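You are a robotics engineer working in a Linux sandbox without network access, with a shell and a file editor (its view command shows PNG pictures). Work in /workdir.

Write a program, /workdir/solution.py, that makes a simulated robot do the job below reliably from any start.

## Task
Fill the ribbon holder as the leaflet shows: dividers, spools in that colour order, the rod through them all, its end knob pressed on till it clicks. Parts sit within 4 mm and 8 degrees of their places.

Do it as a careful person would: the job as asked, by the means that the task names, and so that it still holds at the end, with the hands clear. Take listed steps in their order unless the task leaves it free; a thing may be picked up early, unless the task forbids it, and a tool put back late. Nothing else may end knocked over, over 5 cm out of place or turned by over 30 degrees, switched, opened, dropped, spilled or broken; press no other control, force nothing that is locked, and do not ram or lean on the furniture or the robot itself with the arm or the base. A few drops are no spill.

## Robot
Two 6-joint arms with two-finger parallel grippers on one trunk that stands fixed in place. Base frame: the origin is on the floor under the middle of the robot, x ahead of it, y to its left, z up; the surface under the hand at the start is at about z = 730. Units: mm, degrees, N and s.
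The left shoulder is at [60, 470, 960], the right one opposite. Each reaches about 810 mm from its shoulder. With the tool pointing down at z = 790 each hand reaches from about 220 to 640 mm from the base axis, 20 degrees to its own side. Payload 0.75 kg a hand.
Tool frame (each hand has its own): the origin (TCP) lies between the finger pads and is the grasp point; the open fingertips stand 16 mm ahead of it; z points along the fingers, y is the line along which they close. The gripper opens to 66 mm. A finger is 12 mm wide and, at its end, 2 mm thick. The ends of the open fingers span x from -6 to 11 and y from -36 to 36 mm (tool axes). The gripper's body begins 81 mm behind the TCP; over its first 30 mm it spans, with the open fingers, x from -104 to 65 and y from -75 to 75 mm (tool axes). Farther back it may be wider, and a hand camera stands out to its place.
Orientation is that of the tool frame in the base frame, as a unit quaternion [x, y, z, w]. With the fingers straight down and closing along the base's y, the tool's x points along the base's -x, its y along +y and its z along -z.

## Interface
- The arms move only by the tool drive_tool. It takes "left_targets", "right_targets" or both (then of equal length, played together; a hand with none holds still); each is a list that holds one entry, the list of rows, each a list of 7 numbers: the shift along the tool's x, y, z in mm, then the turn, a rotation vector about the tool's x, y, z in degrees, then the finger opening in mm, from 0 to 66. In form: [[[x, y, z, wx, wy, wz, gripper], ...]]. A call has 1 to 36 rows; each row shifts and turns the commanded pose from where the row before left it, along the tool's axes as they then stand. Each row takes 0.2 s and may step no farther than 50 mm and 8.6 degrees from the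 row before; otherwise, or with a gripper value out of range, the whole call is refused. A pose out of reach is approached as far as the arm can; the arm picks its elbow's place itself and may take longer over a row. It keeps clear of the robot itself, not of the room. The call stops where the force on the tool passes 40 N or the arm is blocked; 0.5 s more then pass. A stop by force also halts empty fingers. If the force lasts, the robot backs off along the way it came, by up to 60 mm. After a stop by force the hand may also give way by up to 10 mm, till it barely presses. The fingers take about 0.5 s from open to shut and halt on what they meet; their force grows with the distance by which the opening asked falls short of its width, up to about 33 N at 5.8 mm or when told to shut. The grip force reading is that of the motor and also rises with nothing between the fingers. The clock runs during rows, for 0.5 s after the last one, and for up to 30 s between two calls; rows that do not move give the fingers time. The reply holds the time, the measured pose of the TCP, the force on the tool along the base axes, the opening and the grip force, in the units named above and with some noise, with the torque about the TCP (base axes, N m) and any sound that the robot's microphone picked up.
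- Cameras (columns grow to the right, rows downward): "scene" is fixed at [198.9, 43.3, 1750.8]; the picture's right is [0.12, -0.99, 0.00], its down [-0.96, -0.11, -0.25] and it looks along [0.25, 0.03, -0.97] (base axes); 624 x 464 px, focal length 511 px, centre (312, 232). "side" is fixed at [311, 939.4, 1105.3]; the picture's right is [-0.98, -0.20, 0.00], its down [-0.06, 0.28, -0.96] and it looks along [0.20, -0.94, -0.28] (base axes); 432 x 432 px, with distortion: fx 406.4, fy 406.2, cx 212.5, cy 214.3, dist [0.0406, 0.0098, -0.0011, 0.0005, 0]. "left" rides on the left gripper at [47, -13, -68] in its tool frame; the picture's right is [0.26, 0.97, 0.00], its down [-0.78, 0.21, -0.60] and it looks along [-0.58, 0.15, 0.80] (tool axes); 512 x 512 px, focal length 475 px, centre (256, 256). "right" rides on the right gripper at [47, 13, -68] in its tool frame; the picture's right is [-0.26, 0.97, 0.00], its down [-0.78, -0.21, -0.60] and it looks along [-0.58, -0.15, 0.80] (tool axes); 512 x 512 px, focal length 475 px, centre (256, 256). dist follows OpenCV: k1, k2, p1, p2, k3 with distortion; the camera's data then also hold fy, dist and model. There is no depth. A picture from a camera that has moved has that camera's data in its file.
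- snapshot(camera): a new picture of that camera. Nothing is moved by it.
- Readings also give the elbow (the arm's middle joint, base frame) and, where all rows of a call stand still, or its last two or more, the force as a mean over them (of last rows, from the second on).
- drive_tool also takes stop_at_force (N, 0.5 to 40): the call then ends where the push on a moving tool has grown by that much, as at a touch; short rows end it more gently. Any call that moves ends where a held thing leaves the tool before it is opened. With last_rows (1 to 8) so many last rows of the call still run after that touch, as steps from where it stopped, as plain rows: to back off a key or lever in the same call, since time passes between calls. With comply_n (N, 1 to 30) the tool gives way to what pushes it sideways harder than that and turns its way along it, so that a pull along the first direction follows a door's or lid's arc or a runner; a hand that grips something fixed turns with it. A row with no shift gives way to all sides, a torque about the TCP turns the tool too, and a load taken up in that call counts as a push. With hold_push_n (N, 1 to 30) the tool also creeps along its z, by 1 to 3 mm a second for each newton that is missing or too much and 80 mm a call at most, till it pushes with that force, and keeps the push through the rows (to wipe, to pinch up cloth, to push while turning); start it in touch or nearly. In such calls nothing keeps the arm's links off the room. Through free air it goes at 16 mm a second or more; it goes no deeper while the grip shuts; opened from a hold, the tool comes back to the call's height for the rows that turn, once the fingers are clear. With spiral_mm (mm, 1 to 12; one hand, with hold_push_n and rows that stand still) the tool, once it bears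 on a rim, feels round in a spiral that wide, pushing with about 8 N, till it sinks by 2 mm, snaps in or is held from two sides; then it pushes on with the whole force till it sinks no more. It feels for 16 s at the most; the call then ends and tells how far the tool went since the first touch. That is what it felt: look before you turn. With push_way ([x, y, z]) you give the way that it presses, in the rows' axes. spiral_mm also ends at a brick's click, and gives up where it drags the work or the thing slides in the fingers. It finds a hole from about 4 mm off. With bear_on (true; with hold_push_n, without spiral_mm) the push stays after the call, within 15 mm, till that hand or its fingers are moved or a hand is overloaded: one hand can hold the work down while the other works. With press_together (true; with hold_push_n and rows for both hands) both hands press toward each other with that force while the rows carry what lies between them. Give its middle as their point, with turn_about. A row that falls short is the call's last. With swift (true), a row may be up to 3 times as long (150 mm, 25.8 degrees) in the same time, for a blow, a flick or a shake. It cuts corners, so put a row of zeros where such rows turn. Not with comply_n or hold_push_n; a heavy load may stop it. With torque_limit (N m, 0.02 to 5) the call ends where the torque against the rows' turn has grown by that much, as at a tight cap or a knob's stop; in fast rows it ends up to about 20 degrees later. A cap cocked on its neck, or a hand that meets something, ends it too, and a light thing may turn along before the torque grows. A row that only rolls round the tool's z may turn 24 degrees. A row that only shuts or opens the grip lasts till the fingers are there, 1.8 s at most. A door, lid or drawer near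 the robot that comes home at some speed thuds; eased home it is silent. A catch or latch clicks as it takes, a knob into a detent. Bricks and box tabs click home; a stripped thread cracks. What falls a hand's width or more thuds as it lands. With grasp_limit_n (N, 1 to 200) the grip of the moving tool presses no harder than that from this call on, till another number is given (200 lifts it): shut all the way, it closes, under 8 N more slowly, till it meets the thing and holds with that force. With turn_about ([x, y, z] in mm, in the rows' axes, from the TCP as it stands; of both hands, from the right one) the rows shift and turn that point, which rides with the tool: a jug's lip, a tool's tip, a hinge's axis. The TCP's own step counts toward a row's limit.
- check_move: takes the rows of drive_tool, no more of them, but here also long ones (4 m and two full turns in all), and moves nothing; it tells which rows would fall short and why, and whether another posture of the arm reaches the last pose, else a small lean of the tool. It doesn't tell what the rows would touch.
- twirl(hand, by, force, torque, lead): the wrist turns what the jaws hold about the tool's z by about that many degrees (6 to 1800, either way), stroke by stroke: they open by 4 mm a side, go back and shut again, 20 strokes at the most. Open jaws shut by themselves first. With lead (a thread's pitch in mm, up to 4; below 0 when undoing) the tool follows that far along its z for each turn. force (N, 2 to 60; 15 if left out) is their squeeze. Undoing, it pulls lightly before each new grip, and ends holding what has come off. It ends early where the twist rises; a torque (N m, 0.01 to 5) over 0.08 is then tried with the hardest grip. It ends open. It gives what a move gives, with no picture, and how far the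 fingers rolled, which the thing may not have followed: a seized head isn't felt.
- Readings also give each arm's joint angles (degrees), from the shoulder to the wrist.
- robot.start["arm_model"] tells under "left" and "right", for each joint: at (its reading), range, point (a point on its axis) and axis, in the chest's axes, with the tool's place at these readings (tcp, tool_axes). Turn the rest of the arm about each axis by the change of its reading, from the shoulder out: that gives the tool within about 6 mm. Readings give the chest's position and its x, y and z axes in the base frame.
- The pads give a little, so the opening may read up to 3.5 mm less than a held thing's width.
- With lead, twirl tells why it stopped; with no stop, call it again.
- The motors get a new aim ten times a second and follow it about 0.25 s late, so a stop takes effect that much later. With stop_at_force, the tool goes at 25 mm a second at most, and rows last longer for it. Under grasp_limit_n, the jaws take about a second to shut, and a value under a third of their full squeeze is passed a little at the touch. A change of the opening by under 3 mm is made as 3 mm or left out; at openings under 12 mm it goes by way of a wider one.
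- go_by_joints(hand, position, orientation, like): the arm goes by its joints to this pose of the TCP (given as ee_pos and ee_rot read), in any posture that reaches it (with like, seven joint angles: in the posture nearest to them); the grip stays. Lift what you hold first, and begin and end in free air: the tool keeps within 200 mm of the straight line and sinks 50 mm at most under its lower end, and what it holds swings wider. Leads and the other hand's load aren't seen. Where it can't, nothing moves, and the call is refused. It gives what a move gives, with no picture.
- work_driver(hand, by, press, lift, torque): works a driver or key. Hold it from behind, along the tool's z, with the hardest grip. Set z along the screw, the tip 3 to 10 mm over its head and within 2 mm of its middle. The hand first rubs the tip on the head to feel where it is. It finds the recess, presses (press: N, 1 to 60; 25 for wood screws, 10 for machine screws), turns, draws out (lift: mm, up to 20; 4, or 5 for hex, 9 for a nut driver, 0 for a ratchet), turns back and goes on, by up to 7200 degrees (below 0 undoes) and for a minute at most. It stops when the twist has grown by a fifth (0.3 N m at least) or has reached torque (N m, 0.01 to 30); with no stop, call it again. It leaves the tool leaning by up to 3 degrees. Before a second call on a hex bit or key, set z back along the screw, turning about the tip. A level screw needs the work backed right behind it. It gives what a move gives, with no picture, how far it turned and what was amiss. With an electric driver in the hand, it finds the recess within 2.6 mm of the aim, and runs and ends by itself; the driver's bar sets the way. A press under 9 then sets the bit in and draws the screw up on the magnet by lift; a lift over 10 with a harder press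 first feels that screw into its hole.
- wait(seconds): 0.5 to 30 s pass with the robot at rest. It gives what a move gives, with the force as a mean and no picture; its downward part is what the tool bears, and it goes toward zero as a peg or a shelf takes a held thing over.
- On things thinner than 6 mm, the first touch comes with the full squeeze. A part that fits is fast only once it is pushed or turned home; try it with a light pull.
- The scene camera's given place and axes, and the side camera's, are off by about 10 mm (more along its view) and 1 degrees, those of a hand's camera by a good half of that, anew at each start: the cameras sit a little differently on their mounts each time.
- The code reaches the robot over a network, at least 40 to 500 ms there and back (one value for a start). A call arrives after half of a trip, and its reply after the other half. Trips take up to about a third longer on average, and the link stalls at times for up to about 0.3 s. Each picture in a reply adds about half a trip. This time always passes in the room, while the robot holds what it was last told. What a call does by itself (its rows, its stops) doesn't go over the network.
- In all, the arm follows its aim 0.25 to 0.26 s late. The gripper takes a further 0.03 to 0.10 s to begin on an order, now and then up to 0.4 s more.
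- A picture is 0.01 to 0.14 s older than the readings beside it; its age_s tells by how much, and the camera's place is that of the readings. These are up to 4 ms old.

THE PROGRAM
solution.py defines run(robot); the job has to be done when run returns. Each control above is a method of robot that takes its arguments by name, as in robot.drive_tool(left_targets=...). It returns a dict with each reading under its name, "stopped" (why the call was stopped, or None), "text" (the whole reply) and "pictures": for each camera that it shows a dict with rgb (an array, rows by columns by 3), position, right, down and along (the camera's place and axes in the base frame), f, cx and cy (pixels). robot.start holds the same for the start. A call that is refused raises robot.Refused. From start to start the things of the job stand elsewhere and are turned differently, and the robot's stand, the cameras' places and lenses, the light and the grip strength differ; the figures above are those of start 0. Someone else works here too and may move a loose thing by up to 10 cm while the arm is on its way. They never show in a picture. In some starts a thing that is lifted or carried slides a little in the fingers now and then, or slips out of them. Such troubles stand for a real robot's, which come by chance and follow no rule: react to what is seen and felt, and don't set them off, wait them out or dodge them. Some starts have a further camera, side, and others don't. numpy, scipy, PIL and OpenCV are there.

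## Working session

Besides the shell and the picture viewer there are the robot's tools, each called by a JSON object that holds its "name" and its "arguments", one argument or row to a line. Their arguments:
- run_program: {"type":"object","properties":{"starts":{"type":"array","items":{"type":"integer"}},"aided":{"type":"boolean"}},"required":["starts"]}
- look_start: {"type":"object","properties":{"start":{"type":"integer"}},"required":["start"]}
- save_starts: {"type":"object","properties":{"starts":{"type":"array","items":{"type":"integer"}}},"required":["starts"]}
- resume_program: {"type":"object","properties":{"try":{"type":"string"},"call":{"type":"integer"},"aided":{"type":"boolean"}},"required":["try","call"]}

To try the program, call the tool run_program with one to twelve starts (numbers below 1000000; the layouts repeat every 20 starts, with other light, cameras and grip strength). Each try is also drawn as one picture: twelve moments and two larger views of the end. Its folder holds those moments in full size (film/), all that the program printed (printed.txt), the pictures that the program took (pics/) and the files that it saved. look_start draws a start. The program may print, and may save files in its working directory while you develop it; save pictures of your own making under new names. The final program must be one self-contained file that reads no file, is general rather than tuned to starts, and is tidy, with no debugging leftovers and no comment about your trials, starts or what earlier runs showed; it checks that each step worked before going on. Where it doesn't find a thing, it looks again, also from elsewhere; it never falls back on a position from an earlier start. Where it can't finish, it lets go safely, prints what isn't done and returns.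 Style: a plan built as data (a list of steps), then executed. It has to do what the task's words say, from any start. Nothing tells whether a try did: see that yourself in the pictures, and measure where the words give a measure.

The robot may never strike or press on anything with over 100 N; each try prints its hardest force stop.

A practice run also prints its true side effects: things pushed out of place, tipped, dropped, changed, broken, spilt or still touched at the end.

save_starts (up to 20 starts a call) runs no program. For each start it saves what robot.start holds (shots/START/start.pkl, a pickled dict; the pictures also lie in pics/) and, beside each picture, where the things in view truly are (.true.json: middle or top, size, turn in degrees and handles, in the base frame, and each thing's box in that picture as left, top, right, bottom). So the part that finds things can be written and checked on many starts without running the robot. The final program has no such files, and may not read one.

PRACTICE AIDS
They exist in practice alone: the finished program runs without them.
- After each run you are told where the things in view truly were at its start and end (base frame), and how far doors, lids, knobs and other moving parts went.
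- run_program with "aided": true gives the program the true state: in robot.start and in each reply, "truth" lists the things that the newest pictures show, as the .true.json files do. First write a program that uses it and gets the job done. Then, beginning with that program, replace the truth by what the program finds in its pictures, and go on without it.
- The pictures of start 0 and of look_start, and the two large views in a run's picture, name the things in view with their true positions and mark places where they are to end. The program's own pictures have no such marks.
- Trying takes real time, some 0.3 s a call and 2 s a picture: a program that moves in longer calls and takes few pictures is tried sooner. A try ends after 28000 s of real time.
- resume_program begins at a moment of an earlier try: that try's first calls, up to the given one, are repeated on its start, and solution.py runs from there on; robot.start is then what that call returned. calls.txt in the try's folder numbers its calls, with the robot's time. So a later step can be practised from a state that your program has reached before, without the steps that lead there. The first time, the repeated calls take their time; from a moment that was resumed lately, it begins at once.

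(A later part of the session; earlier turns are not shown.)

```bash
cd /workdir && wc -l src/* && cat src/6_job.py
```

```text
  279 src/1_shapes.py
  256 src/2_vision.py
  284 src/3_arm.py
  329 src/4_bench.py
  238 src/5_handling.py
  419 src/6_job.py
 1805 total

# ------------------------------------------------------------------ the job

DIVIDER_SEATS = [shift(0, y, HOLDER_FLOOR) for y in GROOVES]
SPOOL_SEATS = {colour: shift(0, y, HOLDER_FLOOR + SPOOL_RADIUS) for colour, y in zip(COLOUR_ORDER, BAYS)}
HEAD_SEAT = shift(0, HOLDER_END, HOLE_HEIGHT)
NIPPING = [pinch(shift(z=SPOOL_RADIUS - 6), 18, lean, 0) for lean in LEANS]
POKE = turn(y=35) @ DOWN @ shift(x=5, z=-FINGER_END)  # the tool with the corner of its fingertips on a face that looks along z
PULSES = (15, 18, 21, 24, 27, 30, 34, 38)  # N


def spiral(radius, count):
    """Aims that spread evenly from the middle of a disc outwards."""
    return ((r * np.cos(a), r * np.sin(a)) for r, a in zip(np.linspace(0, radius, count), np.arange(count) * 2.4 + 1.57))


class Job(Handler):
    """The steps of the job. Seats are poses in the holder's frame."""

    clicked = False

    def get_ready(self):
        for arm in self.arms:
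            arm.settle()
            arm.calibrate()
        self.find_board()
        for arm, point in ((self.left, (-30, 0, 0)), (self.right, (-50, -200, 0))):
            self.view(arm, np.array(point, float), 280)

    def recover(self):
        """After trouble, find out anew where everything is, and empty the hands."""
        if self.overhead is not None:
            self.survey()
        self.empty_hands()

    def offset(self, arm, seat):
        """How the held part lies from a seat."""
        return twist(inv(self.holder.pose @ seat) @ arm.tool @ arm.hold, np.eye(4))

    def watch(self, arm):
        """Look, and make sure that the holder, as far as it shows, is where it is thought to be."""
        self.look(arm)
        if self.holder.seen > 30 and self.holder.support < 0.5:
            raise Trouble("the holder is not where it was expected")

    def sits(self, part, seat):
        """Whether a divider or a spool, as last seen, is in its seat."""
        if part.pose is None:
            return False
        off = inv(self.holder.pose @ seat) @ part.pose
        square = abs(off[1, 1]) > 0.99 and (part.shape is SPOOL or off[2, 2] > 0.99)
        return square and norm(off[:3, 3]) < (7 if part.shape is SPOOL else 3.5)

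    def check_seated(self, arm, part, seat):
        part.pose, part.rides_on = self.holder.pose @ seat, self.holder.name
        part.doubt = np.r_[0.5, 0.3, 0.3, 0.3, 0.3, 0.3] if part.shape is DIVIDER else np.r_[1.5, 1.5, 0.3, 0.3, 0, 1.5]
        arm.opening = 66
        view = self.vantage(arm, part.pose[:3, 3] + (0, 0, 10), 150)
        if view is not None:
            arm.move((view, FAST))
        self.confirm(arm, part, (0.7, 0.4, 2, 0.5, 2, 0.5) if part.shape is DIVIDER else (2, 2, 2, 0.5, 0, 2))
        say('SEATED', part.name, P(inv(self.holder.pose @ seat) @ part.pose), 'holder', P(self.holder.pose))  #dev
        if not self.sits(part, seat):
            part.rides_on = None
            raise Trouble(f"the {part.name} does not sit in its place")

    def slot_divider(self, number):
        divider = self.dividers[number]
        seat, mouth = DIVIDER_SEATS[number], shift(0, GROOVES[number], HOLDER_SIDE)
        if self.sits(divider, seat):
            divider.rides_on = self.holder.name
            return
        arm = self.fetch(divider, self.holder.pose @ seat, self.arms)

        def over(x, y, z):
            return self.holder.pose @ mouth @ shift(x, y, z) @ inv(arm.hold)

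        arm.travel(over(0, 0, 9))
        trim = np.zeros(2)
        for aim in ((0, 0), (0, 0), (-1, 0), (1, 0), (-0.5, 0.6), (-0.5, -0.6), (-1.8, 0), (1.8, 0)):
            self.watch(arm)
            say('  over', self.offset(arm, mouth), 'hold', twist(arm.hold, arm.grasped))  #dev
            arm.move((over(*aim - trim, 4), 6), (over(*aim - trim, -3.5), 3), free=False)
            landed = self.offset(arm, mouth)
            say('  PECK', aim, landed, arm.force)  #dev
            if landed[2] < -1 and self.lower(arm, self.holder.pose @ mouth @ shift(*landed[:2], -6), 1) < 1.5:
                break
            trim += 0.4 * (landed[:2] - aim)
            arm.move((shift(z=7 - self.offset(arm, mouth)[2]) @ arm.tool, 5))
        else:
            raise Trouble(f"the {divider.name} did not enter its grooves")
        self.lower(arm, self.holder.pose @ seat @ shift(*self.offset(arm, seat)[:2]), 1)
        self.release(arm, 16)
        self.check_seated(arm, divider, seat)

    def lay_spool(self, colour):
        spool, seat = self.spools[colour], SPOOL_SEATS[colour]
        if self.sits(spool, seat):
            spool.rides_on = self.holder.name
            return
        arm = self.fetch(spool, self.holder.pose @ seat, self.arms)

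        def over(height):
            return self.holder.pose @ seat @ shift(z=height) @ inv(arm.hold)

        def sinks_to(height):
            self.watch(arm)
            say('  over', self.offset(arm, seat), 'hold', twist(arm.hold, arm.grasped))  #dev
            arm.move((over(height + 12), 5), (over(height), 5), free=False)
            return self.offset(arm, seat)[2] < height + 4

        arm.travel(over(54))
        for _ in range(3):
            if sinks_to(36) and sinks_to(8):
                break
            arm.move((shift(z=54 - self.offset(arm, seat)[2]) @ arm.tool, 8))
        else:
            raise Trouble(f"the {spool.name} did not enter its bay")
        self.seat_spool(arm, seat)

    def seat_spool(self, arm, seat):
        """Let the held spool down in the middle of its bay, as far as the fingers keep clear of the rim."""
        spool = arm.held
        tips = carry(seat @ inv(arm.hold), [finger_corner(0, 1, 0, near, 0) for near in (0, 1)])
        rim = HOLDER_TOP if abs(seat[1, 3]) > GROOVES[0] else HOLDER_FLOOR + DIVIDER_HEIGHT + 0.5
        lowest = max(rim - tips[:, 2].min(), -0.5)
        self.creep(arm, seat, lambda: inv(arm.hold), (0, 0), (max(lowest, 2), max(lowest, 2), lowest))
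        self.release(arm, arm.width + 5)
        self.check_seated(arm, spool, seat)

    def centre_spools(self):
        """Nip any spool that has come to stand at one side of its bay by its top, and set it in the middle."""
        self.inspect()
        for _, (colour, seat) in itertools.product(range(3), SPOOL_SEATS.items()):
            spool = self.spools[colour]
            x, y, _ = (inv(self.holder.pose @ seat) @ spool.pose)[:3, 3]
            if abs(y) < 1.6:
                continue
            say('NIP', colour, '%.1f %.1f' % (x, y))  #dev
            arm, grip = max(itertools.product(self.arms, NIPPING),
                            key=lambda pair: min(pair[0].comfort(self.holder.pose @ seat @ pair[1].tool), EASY_ELBOW))
            self.make_way(arm)
            arm.opening = grip.width + 6
            arm.settle()
            arm.travel(self.holder.pose @ seat @ shift(x, y, 20) @ grip.tool)
            out = self.creep(arm, seat, lambda: grip.tool, (x, 0.7 * y), (12, 9, 6, 3, 0))
            if out < 3:
                arm.grip(0)
            say('  gap', arm.gap)  #dev
            if arm.pinches(grip.width):
                arm.held, arm.width = spool, grip.width
                arm.hold = arm.grasped = inv(shift(z=out) @ grip.tool)
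                self.seat_spool(arm, seat)
            else:
                arm.grip(grip.width + 6)
                arm.move((shift(z=25) @ arm.tool, 7))
                self.check_seated(arm, spool, seat)

    def inspect(self):
        """Look at the holder from close by, and make sure that all dividers and spools sit in it."""
        middle = carry(self.holder.pose, (0, 0, HOLE_HEIGHT))
        arm = self.nearest(middle)
        arm.opening = 66
        self.view(arm, middle, 180)
        self.watch(arm)
        say('INSPECT', *[P(inv(self.holder.pose @ seat) @ self.spools[colour].pose)[:3] for colour, seat in SPOOL_SEATS.items()], np.array([part.support for part in self.parts]) * 100)  #dev
        for part, seat in zip(self.parts, (*DIVIDER_SEATS, *SPOOL_SEATS.values())):
            if not self.sits(part, seat):
                raise Trouble(f"the {part.name} does not sit in its place")

    def take_head(self):
        """Take the rod by its head with the left hand, where it sticks in the holder."""
        pose = self.rod.pose
        upright = max((pose @ likeness for likeness in LIKENESSES[ROD]), key=lambda pose: pose[2, 2])
        grip = max(FITTING[ROD], key=lambda grip: min(self.left.comfort(upright @ grip.tool), EASY_ELBOW))
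        self.grasp(self.rod, Hold(self.left, grip, upright, 50, 0, 0), upright[:3, :3] @ (0, 20, 25))

    def rod_along(self, out, aim=(0, 0)):
        """The left tool's pose with the rod so far from home, and its tip off the axis by the aim."""
        inside = ROD_TIP - out
        sway = (shift(aim[0], 0, aim[1]) if inside < 30 else
                turn(x=-np.degrees(aim[1] / inside), z=np.degrees(aim[0] / inside)))
        return self.holder.pose @ HEAD_SEAT @ sway @ shift(y=out) @ inv(self.left.hold)

    def thread_rod(self):
        arm, rod = self.left, self.rod
        if rod.pose is not None and self.in_holder(carry(rod.pose, (0, 25 - ROD_TIP, 0)), carry(rod.pose, (0, -ROD_TIP, 0))):
            self.make_way(arm)
            self.take_head()
        else:
            self.fetch(rod, self.holder.pose @ HEAD_SEAT, [arm])
            arm.travel(shift(z=15) @ self.rod_along(ROD_TIP + 20))
            self.watch(arm)
            arm.move((self.rod_along(ROD_TIP + 8), 6))
        try:
            self.feed_rod()
        except Trouble:
            if arm.held:
                arm.move((self.rod_along(self.offset(arm, HEAD_SEAT)[1] + 5), 4), (self.rod_along(ROD_TIP + 20), 8), free=False)
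            raise
        self.release(arm, arm.width + 14)
        rod.pose, rod.doubt = self.holder.pose @ HEAD_SEAT, np.r_[0.5, 1.5, 0.5, 0.3, 0, 0.3]
        self.confirm(arm, rod, 2 * rod.doubt)
        say('SEATED rod', P(inv(self.holder.pose @ HEAD_SEAT) @ rod.pose))  #dev
        if norm((inv(self.holder.pose @ HEAD_SEAT) @ rod.pose)[:3, 3]) > 5:
            raise Trouble("the rod is not home")
        rod.rides_on = self.holder.name

    def in_holder(self, *points):
        """Whether any of these points lies in the bore that runs through the holder and the spools."""
        x, y, z = carry(inv(self.holder.pose @ HEAD_SEAT), points).T
        return ((np.hypot(x, z) < 9) & (y < 2) & (y > -ROD_TIP)).any()

    def feed_rod(self):
        """Push the held rod home in short steps; where it catches, feel round for the next hole."""
        arm, aims = self.left, spiral(4, 24)
        self.watch(arm)
        aim, out, stood = next(aims), self.offset(arm, HEAD_SEAT)[1], self.holder.pose
        while out > 1:
            before, target = out, max(out - 9, -1)
            arm.move((self.rod_along(target, aim), 4), free=False)
            self.watch(arm)
            out = self.offset(arm, HEAD_SEAT)[1]
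            say('  FEED %.1f' % target, np.array(aim), self.offset(arm, HEAD_SEAT), 'tip', carry(inv(self.holder.pose @ HEAD_SEAT) @ arm.tool @ arm.hold, [(0, -ROD_TIP, 0)])[0], arm.force, 'holder', P(self.holder.pose)[[0, 1, 5]], 'hold', twist(arm.hold, arm.grasped))  #dev
            if before - out < 0.5 * (before - target):
                if out < 3.5:
                    return
                aim = next(aims, None)
                if aim is None or norm((self.holder.pose - stood)[:3, 3]) > 12:
                    raise Trouble("the rod does not go through")
                arm.move((self.rod_along(out + 4, aim), 4), free=False)
                out = self.offset(arm, HEAD_SEAT)[1]

    def end_seat(self, arm):
        """The frame on a hand's end of the holder: z points out along the rod, x is spun to suit the arm."""
        side = 1 if arm is self.left else -1
        seats = [shift(0, side * HOLDER_END, HOLE_HEIGHT) @ turn(x=-90 * side) @ turn(z=-side * (90 + spin))
                 for spin in (0, 10, 20, 30)]
        return max(seats, key=lambda seat: min(arm.comfort(self.holder.pose @ seat @ shift(z=15) @ POKE), 70))

    def creep(self, arm, seat, tool, aim, outs):
        """Bring a tool pose along a seat's axis through these distances, correcting its sideways miss at each."""
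        trim = np.zeros(2)
        for number, out in enumerate(outs):
            if number % 2 == 0:
                self.watch(arm)
            arm.move((self.holder.pose @ seat @ shift(*aim - trim, out) @ tool(), 3), free=False)
            reached = (inv(self.holder.pose @ seat) @ arm.tool @ inv(tool()))[:3, 3]
            say('  creep %.1f' % out, np.array(aim), reached, 'trim', trim, arm.force)  #dev
            trim += 0.7 * (reached[:2] - aim)
        return reached[2]

    def face_end(self, arm, part):
        """Bring the open hand before the rod's head or the knob, and make sure that it is there."""
        approach = self.holder.pose @ self.end_seat(arm) @ shift(z=KNOB_HEIGHT + 25) @ POKE
        arm.opening = 66
        if norm(twist(approach, arm.tool)[:3]) > 45:
            arm.travel(shift(z=20) @ approach)
            self.watch(arm)
        arm.move((approach, 8))
        self.confirm(arm, part, (0.7, 3, 0.7, 1, 0, 1))

    def touch_end(self, arm, part, gap):
        """Set the fingertips, a little apart, on the rod's head or the knob, and push that to within this gap."""
        self.face_end(arm, part)
        seat = self.end_seat(arm)
        out = (inv(self.holder.pose @ seat) @ part.pose)[2, 3]
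        arm.grip(12)
        self.creep(arm, seat, lambda: POKE, (0, 0), KNOB_HEIGHT + np.r_[out + np.arange(13, 3, -3), min(out, gap) + 0.5])

    def knob_on_rod(self):
        """Whether the knob, as last seen, is on the rod's tip."""
        if self.knob.pose is None:
            return False
        off = inv(self.holder.pose @ self.end_seat(self.right)) @ self.knob.pose
        return norm(off[:2, 3]) < 4 and off[2, 2] > 0.95 and abs(off[2, 3]) < 12

    def fit_knob(self):
        """Press knob and rod together in the grips that put them on or, at a second go, with the fingertips."""
        try:
            if not self.knob_on_rod():
                self.start_knob()
                checkpoint(self, 'started')  #dev
                self.clicked = self.press() and self.withstands_pull()
            elif not self.clicked:
                self.touch_end(self.left, self.rod, 0.5)
                self.touch_end(self.right, self.knob, KNOB_LIP)
                self.clicked = self.press()
        finally:
            self.leave_ends()
        self.knob.pose = self.holder.pose @ self.end_seat(self.right) @ shift(z=2)
        self.knob.rides_on, self.knob.doubt = self.holder.name, np.r_[0.5, 1, 0.5, 0.5, 0, 0.5]
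        self.face_end(self.right, self.knob)
        say('SEATED knob', P(inv(self.holder.pose @ self.end_seat(self.right)) @ self.knob.pose), self.knob.seen, self.knob.support, 'holder', P(self.holder.pose))  #dev
        if not self.clicked:
            raise Trouble("the knob did not click home")

    def leave_ends(self):
        """Let go of the rod and of the knob on it, and draw the hands back along the rod."""
        for arm in self.arms:
            if arm.held and arm.held.rides_on:
                arm.held = None
                arm.grip(arm.width + 14)
        for arm in self.arms:
            seat = self.holder.pose @ self.end_seat(arm)
            if norm(arm.tool[:3, 3] - seat[:3, 3]) < 50:
                arm.move((shift(*25 * seat[:3, 2]) @ arm.tool, 5), free=False)

    def start_knob(self):
        """Slip the knob over the rod's tip, while the left hand keeps the rod home."""
        left, right, seat = self.left, self.right, self.end_seat(self.right)

        def along(out):
            return self.holder.pose @ seat @ shift(z=out) @ inv(right.hold)

        self.clicked = False
        self.fetch(self.knob, self.holder.pose @ seat, [right])
        right.travel(shift(z=25) @ along(50))
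        self.watch(right)
        right.move((along(30), 8))
        self.take_head()
        checkpoint(self, 'both')  #dev
        for aim in spiral(2.6, 12):
            left.move((self.rod_along(-1), 3), free=False)
            backing = left.tool
            out = self.creep(right, seat, lambda: inv(right.hold), aim, (26, 23, 20, 17, 14.5, KNOB_LIP))
            left.take(right.reply)
            out -= twist(backing, left.tool)[:3] @ self.holder.pose[:3, 1]
            say('  KNOB', np.array(aim), 'out %.1f' % out, twist(left.tool, backing))  #dev
            if out < 9:
                self.knob.rides_on = self.holder.name
                return
            right.move((along(29), 4), free=False)
        raise Trouble("the knob does not go onto the rod")

    def press(self):
        """Press the hands toward each other along the rod, in ever harder pulses; tells whether the knob clicked."""
        axis = self.holder.pose[:3, 1]
        self.push([arm.tool for arm in self.arms], [2, 4, 4])
        anchors = [arm.tool for arm in self.arms]
        for force in PULSES:
            ramp = np.linspace(3, force, force // 10 + 2).tolist()
            clicked = "snap" in self.push(anchors, ramp[1:] + 3 * [force] + ramp[::-1])
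            drifts = np.array([twist(arm.tool, anchor)[:3] for arm, anchor in zip(self.arms, anchors)])
            say('  PRESS', force, clicked, *[twist(arm.tool, anchor) for arm, anchor in zip(self.arms, anchors)], 'closed %.1f' % ((drifts[1] - drifts[0]) @ axis), self.left.force, self.right.force)  #dev
            if clicked or norm(drifts, axis=1).max() > 6:
                break
        return clicked

    def withstands_pull(self):
        """Whether the hands, holding rod and knob, stay together under a light pull."""
        anchors = [arm.tool for arm in self.arms]
        self.push(anchors, [0, -1, -2, -2])
        left, right = (twist(arm.tool, anchor)[:3] @ self.holder.pose[:3, 1] for arm, anchor in zip(self.arms, anchors))
        say('  PULL %.1f' % (left - right))  #dev
        self.push(anchors, [0, 1, 2])
        return left - right < 2

    def push(self, poses, forces):
        """Let both hands press inward along the rod with these forces, a row each; returns what was heard.

        Sounds between two calls are not reported, so a pulse has to begin and end within one.
        """
        axis = self.holder.pose[:3, 1]
        rows = [[], []]
        for force in forces:
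            steps = [arm.rows([arm.pressing(pose, way * force * axis)]) for arm, pose, way in zip(self.arms, poses, (-1, 1))]
            for own, step in zip(rows, steps):
                own += step + [[0] * 6 + step[-1][6:]] * (max(map(len, steps)) - len(step))
        reply = self.robot.drive_tool(left_targets=rows[:1], right_targets=rows[1:])
        for arm in self.arms:
            arm.take(reply)
            if reply["stopped"]:
                arm.settle()
        return str(reply.get("heard", ""))

    def stand_clear(self):
        self.empty_hands()
        for arm in self.arms:
            self.park(arm)


Step = namedtuple("Step", "text action arguments")
PLAN = [
    Step("find the board and the parts", Job.get_ready, ()),
    *(Step(f"slot divider {number + 1} into its grooves", Job.slot_divider, (number,)) for number in range(len(GROOVES))),
    *(Step(f"lay the {colour} spool in its bay", Job.lay_spool, (colour,)) for colour in COLOUR_ORDER),
    Step("centre the spools in their bays", Job.centre_spools, ()),
    Step("push the rod through from the left", Job.thread_rod, ()),
    Step("press the knob on till it clicks", Job.fit_knob, ()),
    Step("check that the spools are still centred", Job.centre_spools, ()),
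    Step("take the hands clear", Job.stand_clear, ()),
]
ATTEMPTS = 6


def carry_out(job, step):
    """Try a step, taking stock anew after each failure; tells whether it worked."""
    for attempt in range(ATTEMPTS):
        try:
            if attempt:
                job.recover()
            step.action(job, *step.arguments)
            checkpoint(job, step.action.__name__ + ''.join(map(str, step.arguments[:1])))  #dev
            return True
        except (Trouble, job.robot.Refused) as trouble:
            print(f"Trying to {step.text}: {trouble}.")
            say('TROUBLE', step.text, trouble)  #dev
    return False


def run(robot):
    job = Job(robot)
    for number, step in enumerate(PLAN):
        if not carry_out(job, step):
            carry_out(job, PLAN[-1])
            print("Not done: " + "; ".join(step.text for step in PLAN[number:-1]) + ".")
            return
    print("The ribbon holder is filled.")
```

```bash
cd /workdir && cat src/4_bench.py
```

```text
# ------------------------------------------------------------------ the bench

BOARD_HEIGHT, BOARD_THICKNESS = 739, 9
COLOUR_ORDER = ("red", "orange", "yellow", "green", "purple")  # from left to right, as on the leaflet
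WOOD = np.array([210, 175, 125.0])
# Hue, its leeway, and the ranges of saturation and brightness, once the board is balanced to WOOD.
COLOURS = {
    "red": (355, 11, 0.45, 1, 0.25, 1), "orange": (19, 6, 0.6, 1, 0.52, 1), "yellow": (46, 6, 0.58, 1, 0.45, 1),
    "green": (92, 20, 0.3, 1, 0.2, 1), "purple": (272, 25, 0.22, 1, 0.18, 1), "teal": (187, 18, 0.22, 1, 0.2, 1),
    "brown": (20, 10, 0.2, 0.75, 0.1, 0.58), "black": (0, 180, 0, 0.25, 0, 0.33),
}
# The poses in which each kind of part can rest on the board's origin, the usual one first.
RESTS = {
    DIVIDER: [np.eye(4), shift(0, 20, 2) @ turn(x=90)],
    SPOOL: [shift(z=SPOOL_RADIUS), shift(z=SPOOL_HALF) @ turn(x=90)],
    ROD: [shift(0, 73, 11) @ turn(x=2.8)],
    KNOB: [np.eye(4), shift(-9, 0, KNOB_RADIUS) @ turn(y=90), shift(z=KNOB_HEIGHT) @ turn(y=180)],
}
LEVEL_DOUBT, LEANING_DOUBT = np.r_[1.5, 1.5, 0, 0, 0, 2], np.r_[1.5, 1.5, 1.5, 2, 2, 2]


class Part(Thing):
    """A loose thing. Its pose is None while its place is not known."""

    def __init__(self, name, shape, colour, doubt=LEVEL_DOUBT):
        super().__init__(name, shape, None, doubt)
        self.colour, self.last_pose = colour, None
        self.mark = np.array([0, 9.0, 0]) if shape is ROD else shape.middle  # the middle of what is coloured

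    def lose(self):
        self.pose, self.last_pose, self.rides_on = None, self.pose, None


def find_mat(picture):
    """The pose, in the base frame, of the dark mat that frames the holder."""
    step, margin = 4, 35
    spots = np.stack(np.meshgrid(np.arange(0, 900, step), np.arange(-700, 700, step), BOARD_HEIGHT,
                                 indexing="ij"), -1)[:, :, 0]
    top = cv2.remap(cv2.GaussianBlur(np.log(picture.light[..., 0] + 400), (0, 0), 1),
                    np.float32(picture.project(spots)), None, cv2.INTER_LINEAR, borderMode=cv2.BORDER_REPLICATE)
    patch = spots[:2 * margin + 1, :2 * margin + 1] - spots[margin, margin]
    found = []
    for angle in range(-90, 90, 4):
        x, y, _ = np.moveaxis(abs(carry(turn(z=-angle), patch)), -1, 0)
        dark = (x < MAT_X) & (y < MAT_Y) & ((x > 40) | (y > HOLDER_END + 4))
        likeness = cv2.matchTemplate(top, np.float32(~dark), cv2.TM_CCOEFF_NORMED)
        row, column = np.unravel_index(likeness.argmax(), likeness.shape)
        found.append((likeness[row, column], shift(*spots[row + margin, column + margin]) @ turn(z=angle)))
    return max(found, key=lambda entry: entry[0])[1]


def off_board(points):
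    """How far points lie outside the board's outline."""
    return np.maximum(abs(points[..., 0] - np.mean(BOARD_X)) - np.ptp(BOARD_X) / 2, abs(points[..., 1]) - BOARD_Y[1])


def blobs(picture, colour, height, beyond=0):
    """Patches of a colour on the board or so far beyond it, the largest first, each as points at this height."""
    pixels = np.stack(np.meshgrid(*map(np.arange, picture.size)), -1)
    spots = picture.on_level(pixels, height)
    outside, clear = off_board(spots), picture.covered == 0
    board = picture.rgb[(outside < 0) & clear]
    if len(board) < 2000:
        return []
    wood = np.median(board[board[:, 0] >= np.percentile(board[:, 0], 30)], axis=0)
    hue, saturation, value = cv2.split(cv2.cvtColor(np.float32(picture.rgb * WOOD / wood / 255), cv2.COLOR_RGB2HSV))
    centre, leeway, pale, rich, dark, bright = COLOURS[colour]
    mask = (abs((hue - centre + 180) % 360 - 180) <= leeway) & (saturation >= pale) & (saturation <= rich)
    mask &= (value >= dark) & (np.minimum(value, 1) <= bright) & clear & (outside < beyond)
    count, labels = cv2.connectedComponents(cv2.dilate(np.uint8(mask), np.ones((3, 3), np.uint8)))
    area = (norm(spots - picture.camera[:3, 3], axis=-1) / picture.focal[0]) ** 2 * mask
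    sizes = np.bincount(labels.ravel(), area.ravel(), count)
    return [spots[(labels == k) & mask] for k in np.argsort(-sizes) if sizes[k] > 40]


def identify(part, picture, point, screens):
    """How a part lies near a point: the best of fits that start from its rests and from tilted poses."""
    patches = [patch.mean(0) for patch in blobs(picture, part.colour, point[2], 150)]
    pixel = picture.project(next((patch for patch in patches if norm(patch - point) < 40), point))
    floor = -BOARD_THICKNESS * (off_board(point) > 0)
    step = 15 if part.shape is ROD else 30
    rests = RESTS[part.shape]
    tilts = {ROD: (0,), KNOB: (), SPOOL: (35, 65), DIVIDER: (30, 60)}[part.shape]
    level = [(rest, floor, (4, 4, 0, 0, 0, step / 2)) for rest in rests]
    raised = [(turn(x=tilt) @ rest, 10, (5, 5, 7, 12, 12, step / 2))
              for tilt, rest in [*((0, rest) for rest in rests), *((tilt, rests[0]) for tilt in tilts)]]
    guesses = [Thing(part.name, part.shape, part.last_pose, 3 * LEANING_DOUBT)] if part.last_pose is not None else []
    for (rest, height, doubt), angle in itertools.product(level + raised, range(0, 360, step)):
        pose = turn(z=angle) @ rest
        mark = carry(pose, part.mark)
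        place = picture.on_level(pixel, mark[2] + height)
        guesses.append(Thing(part.name, part.shape, shift(*place - mark) @ pose, doubt, shift(*place)))
    camera = picture.camera

    def refit(guess):
        return Fit(picture, camera, [guess], np.r_[1.5 * camera[:3, 2], 0, 0, 0][:, None], screens=screens).things[0]

    def merit(thing):
        points = carry(thing.pose, thing.shape.points[::4])
        sunk = sum(screen.shape.depths(carry(inv(screen.pose), points)) > 1.5 for screen in screens) + (points[:, 2] < floor - 4)
        thing.support *= np.mean(sunk > 0) < 0.08
        return thing.seen * (thing.support - 0.5) * (0.8 if thing.doubt[2] else 1)

    best = sorted(map(refit, guesses), key=merit)[-8:]
    return max((refit(thing.copy(doubt=LEANING_DOUBT if thing.doubt[2] else LEVEL_DOUBT)) for thing in best), key=merit)


class Bench:
    """Both arms, and what is known about the things on the board."""

    def __init__(self, robot):
        self.robot = robot
        self.left, self.right = self.arms = Arm(robot, "left"), Arm(robot, "right")
        self.board = Thing("board", BOARD, np.eye(4))
        self.holder = Thing("holder", HOLDER, shift(z=MAT_TOP), (1, 1, 0, 0, 0, 0.7))
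        self.dividers = [Part(f"divider {k + 1}", DIVIDER, "brown", (1, 0.7, 0, 0, 0, 1)) for k in range(4)]
        self.spools = {colour: Part(f"{colour} spool", SPOOL, colour) for colour in COLOUR_ORDER}
        self.rod = Part("rod", ROD, "black", (0.7, 2, 0.3, 0.2, 0, 0.5))
        self.knob = Part("knob", KNOB, "teal")
        self.parts = [*self.dividers, *self.spools.values(), self.rod, self.knob]
        self.overhead = None
        self.slants = itertools.cycle((0, 50, -50))

    def loose(self):
        """The parts that are neither in the holder nor in a hand."""
        return [part for part in self.parts if not part.rides_on and all(arm.held is not part for arm in self.arms)]

    def lying(self):
        """The things whose place is known and that no hand holds."""
        held = [arm.held for arm in self.arms]
        return [self.board, self.holder] + [part for part in self.parts if part.pose is not None and part not in held]

    def park(self, arm):
        """Take a hand to its own side, out of the other's way and out of the scene camera's view."""
        rest = arm.base @ shift(270, 500 if arm is self.left else -500, BOARD_HEIGHT + 240) @ DOWN
        if norm(rest[:3, 3] - arm.tool[:3, 3]) > 50:
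            arm.travel(rest, ease=False)
            arm.settle()
        if not arm.held:
            arm.opening = 66

    def make_way(self, arm):
        self.park(self.right if arm is self.left else self.left)

    # With the scene camera.

    def scene_picture(self):
        for arm in self.arms:
            self.park(arm)
        picture = Picture(self.robot.snapshot(camera="scene")["pictures"]["scene"])
        if self.overhead is not None:
            picture.camera = self.overhead
        return picture

    def find_board(self):
        picture = self.scene_picture()
        mat = find_mat(picture)
        things = [self.board, self.holder.copy(doubt=(4, 4, 0, 0, 0, 4))]
        fit = max((Fit(picture, inv(mat @ turn(z=angle)) @ picture.given, things,
                       np.diag([5, 5, 15, 1, 1, 2.5]), np.zeros(3)) for angle in (0, 180)), key=lambda f: f.matches)
        if fit.support < 0.6:
            raise Trouble("the work board was not found")
        picture.camera = self.overhead = fit.camera
        self.holder.pose = fit.things[1].pose
        pixels = picture.project([(0, 0, 0), (0, 300, 0), (0, -300, 0)])
        picture.camera = picture.given
        middle, left, right = picture.on_level(pixels, BOARD_HEIGHT)
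        for arm in self.arms:
            arm.base = inv(shift(*middle) @ turn(z=np.degrees(np.arctan2(*(left - right)[:2] * [-1, 1]))))
        picture.camera = self.overhead
        for divider, y in zip(self.dividers, RACK_SLOTS):
            divider.pose = shift(RACK_X, y)
        self.rod.pose = shift(STAND_X, STAND_Y + 75, STAND_HEIGHT)
        for part, height in [*((spool, 40) for spool in self.spools.values()), (self.knob, 14)]:
            for patch in blobs(picture, part.colour, height)[:1]:
                part.pose = shift(*patch.mean(0)[:2]) @ RESTS[part.shape][0]
        fit = Fit(picture, self.overhead, [thing.copy(doubt=thing.doubt * [3, 3, 0, 0, 0, 1]) for thing in self.lying()])
        for thing, fitted in zip(self.lying(), fit.things):
            thing.pose = fitted.pose

    def find_holder(self, picture):
        """Follow the holder, and what is in it, if it has been moved."""
        things = [self.holder] + [part for part in self.lying() if part.rides_on]
        screens = [thing for thing in self.lying() if thing not in things]

        def fit_from(x, y, doubt):
            guesses = [thing.copy(shift(x, y) @ thing.pose, doubt if thing is self.holder else np.zeros(6))
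                       for thing in things]
            return Fit(picture, self.overhead, guesses, screens=screens)

        fit = fit_from(0, 0, (3, 3, 0, 0, 0, 2))
        if fit.things[0].support < 0.75:
            fit = max([fit] + [fit_from(x, y, (18, 18, 0, 0, 0, 12)) for x, y in
                               itertools.product(range(-90, 91, 45), repeat=2)], key=lambda f: f.things[0].support)
        say('find_holder', P(fit.things[0].pose), fit.things[0].support)  #dev
        if fit.things[0].support < 0.55:
            raise Trouble("the holder was not found")
        if norm(twist(fit.things[0].pose, self.holder.pose)) > 3:
            for thing, fitted in zip(things, fit.things):
                thing.pose = fitted.pose

    def survey(self):
        """Look from above whether the holder and the loose parts are where they were, and search for the rest."""
        picture = self.scene_picture()
        self.find_holder(picture)
        for part in self.loose():
            if part.pose is not None:
                mark = carry(part.pose, part.mark)
                if not any(norm(patch - mark, axis=1).min() < 20 for patch in blobs(picture, part.colour, mark[2], 150)):
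                    part.lose()
        for part in self.loose():
            if part.pose is None:
                self.locate(part, picture)

    def cover_parts(self, picture):
        for part in self.lying()[2:]:
            picture.cover(carry(part.pose, part.shape.corners))

    def sightings(self, part, scene):
        """Where a part may be: at patches of its colour, where it was last, or at patches that the hands then see."""
        def patches(picture):
            self.cover_parts(picture)
            return [patch.mean(0) for patch in blobs(picture, part.colour, 15)[:2] + blobs(picture, part.colour, 15, 150)[:3]]

        yield from patches(scene)
        if part.last_pose is not None:
            yield np.r_[carry(part.last_pose, part.mark)[:2], 15]
        for y, x in itertools.product((-260, -90, 90, 260), (-140, 40)):
            point = np.array([x, y, 0.0])
            picture = self.view(self.nearest(point), point, 280)
            yield from patches(picture)[:2] if picture else ()

    def locate(self, part, scene):
        """Look with a hand camera at each place where a part may be, till it is made out."""
        tried = []
        for point in self.sightings(part, scene):
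            if any(norm(point - earlier) < 25 for earlier in tried):
                continue
            tried.append(point)
            for _ in range(2):
                picture = self.view(self.nearest(point), point, 230 if part.shape is ROD else 160, next(self.slants))
                if picture is None:
                    continue
                self.cover_parts(picture)
                found = identify(part, picture, point, self.lying())
                say('LOCATE', part.name, point, P(found.pose), found.seen, '%.2f' % found.support, found.doubt[2])  #dev
                if found.seen > 25 and found.support > 0.7:
                    part.pose, part.doubt = found.pose, found.doubt
                    return

    # With the hand cameras.

    def vantage(self, arm, point, distance, slant=0):
        """A pose within reach from which the hand camera looks at a point, or None."""
        bearing = np.degrees(np.arctan2(*(point - arm.shoulder)[1::-1]))
        for extra, lean in itertools.product((0, 40, 80, 130), (0, 10, 20, -20)):
            pose = turn(z=bearing * 0.6 + slant) @ turn(y=-lean) @ DOWN
            camera = pose @ arm.mount
            pose = shift(*(point - camera[:3, 3] - (distance + extra) * camera[:3, 2])) @ pose
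            if pose[2, 3] > HOLDER_TOP + 25 and arm.comfort(pose) > USABLE_ELBOW:
                return pose
        return None

    def nearest(self, point):
        """The hand that is best placed to look at a point."""
        return min(self.arms, key=lambda arm: norm(point - arm.shoulder) + 300 * bool(arm.held))

    def view(self, arm, point, distance, slant=0):
        """Go and look at a point; returns the picture, or None if the hand cannot get there."""
        pose = self.vantage(arm, point, distance, slant)
        if pose is None:
            return None
        self.make_way(arm)
        arm.travel(pose)
        return self.look(arm)

    def look(self, arm, focus=None, doubt=None):
        """Take a picture with a hand camera and bring the arm and all things in view up to date."""
        picture = arm.picture()
        picture.cover_fingers(arm.mount, arm.gap)
        if arm.held:
            self.look_at_held(arm, picture)
            picture.cover(carry(arm.hold, arm.held.shape.corners))
        things = self.lying()
        guesses = [thing.copy(doubt=doubt if thing is focus else None) for thing in things]
        fit = arm.fit(picture, guesses)
        holder = fit.things[1]
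        if fit.support < 0.6 or holder.seen > 30 and holder.support < 0.7:
            guesses[1].doubt = 4 * guesses[1].doubt
            wider = arm.fit(picture, guesses, 2.5 if fit.support < 0.6 else 1)
            fit = wider if wider.support > fit.support + 0.03 else fit
        trusted = fit.support > 0.55 and fit.matches > 25
        if trusted:
            arm.learn(fit)
        self.adopt(things, fit, trusted)
        picture.camera = arm.tool @ arm.mount
        return picture

    def adopt(self, things, fit, trusted):
        """Take over the fitted poses of the things that were seen well."""
        holder = self.holder.pose
        for thing, fitted in zip(things, fit.things):
            thing.seen, thing.support = fitted.seen, fitted.support * trusted
            if thing.seen > 15 and thing.support > 0.5:
                thing.pose = fitted.pose
            elif thing.rides_on:
                thing.pose = self.holder.pose @ inv(holder) @ thing.pose

    def look_at_held(self, arm, picture):
        """Find the held part between the fingertips, where it can rock and slide a little or, in a slip, a lot."""
        part, back = arm.held, inv(arm.tool)
        screens = [thing.copy(back @ thing.pose) for thing in self.lying()]
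        steady, slipped = (
            Fit(picture, arm.mount, [Thing(part.name, part.shape, arm.grasped, play, shift(z=13))], screens=screens).things[0]
            for play in ((0.6, 0.3, 0.6, 2, 1.5, 0.7), (4, 0.4, 4, 3, 8, 1.5)))
        if slipped.support > max(steady.support + 0.12, 0.6) and slipped.seen > 0.6 * steady.seen:
            steady, arm.grasped = slipped, slipped.pose
        part.seen, part.support = steady.seen, steady.support
        if steady.support > 0.6:
            arm.hold = steady.pose

    def confirm(self, arm, thing, doubt=None):
        """Look, and make sure that this thing is where it is thought to be."""
        self.look(arm, thing, doubt)
        if thing.seen < 15 or thing.support < 0.5:
            if thing is not self.holder:
                thing.lose()
            raise Trouble(f"the {thing.name} is not where it was expected")
```

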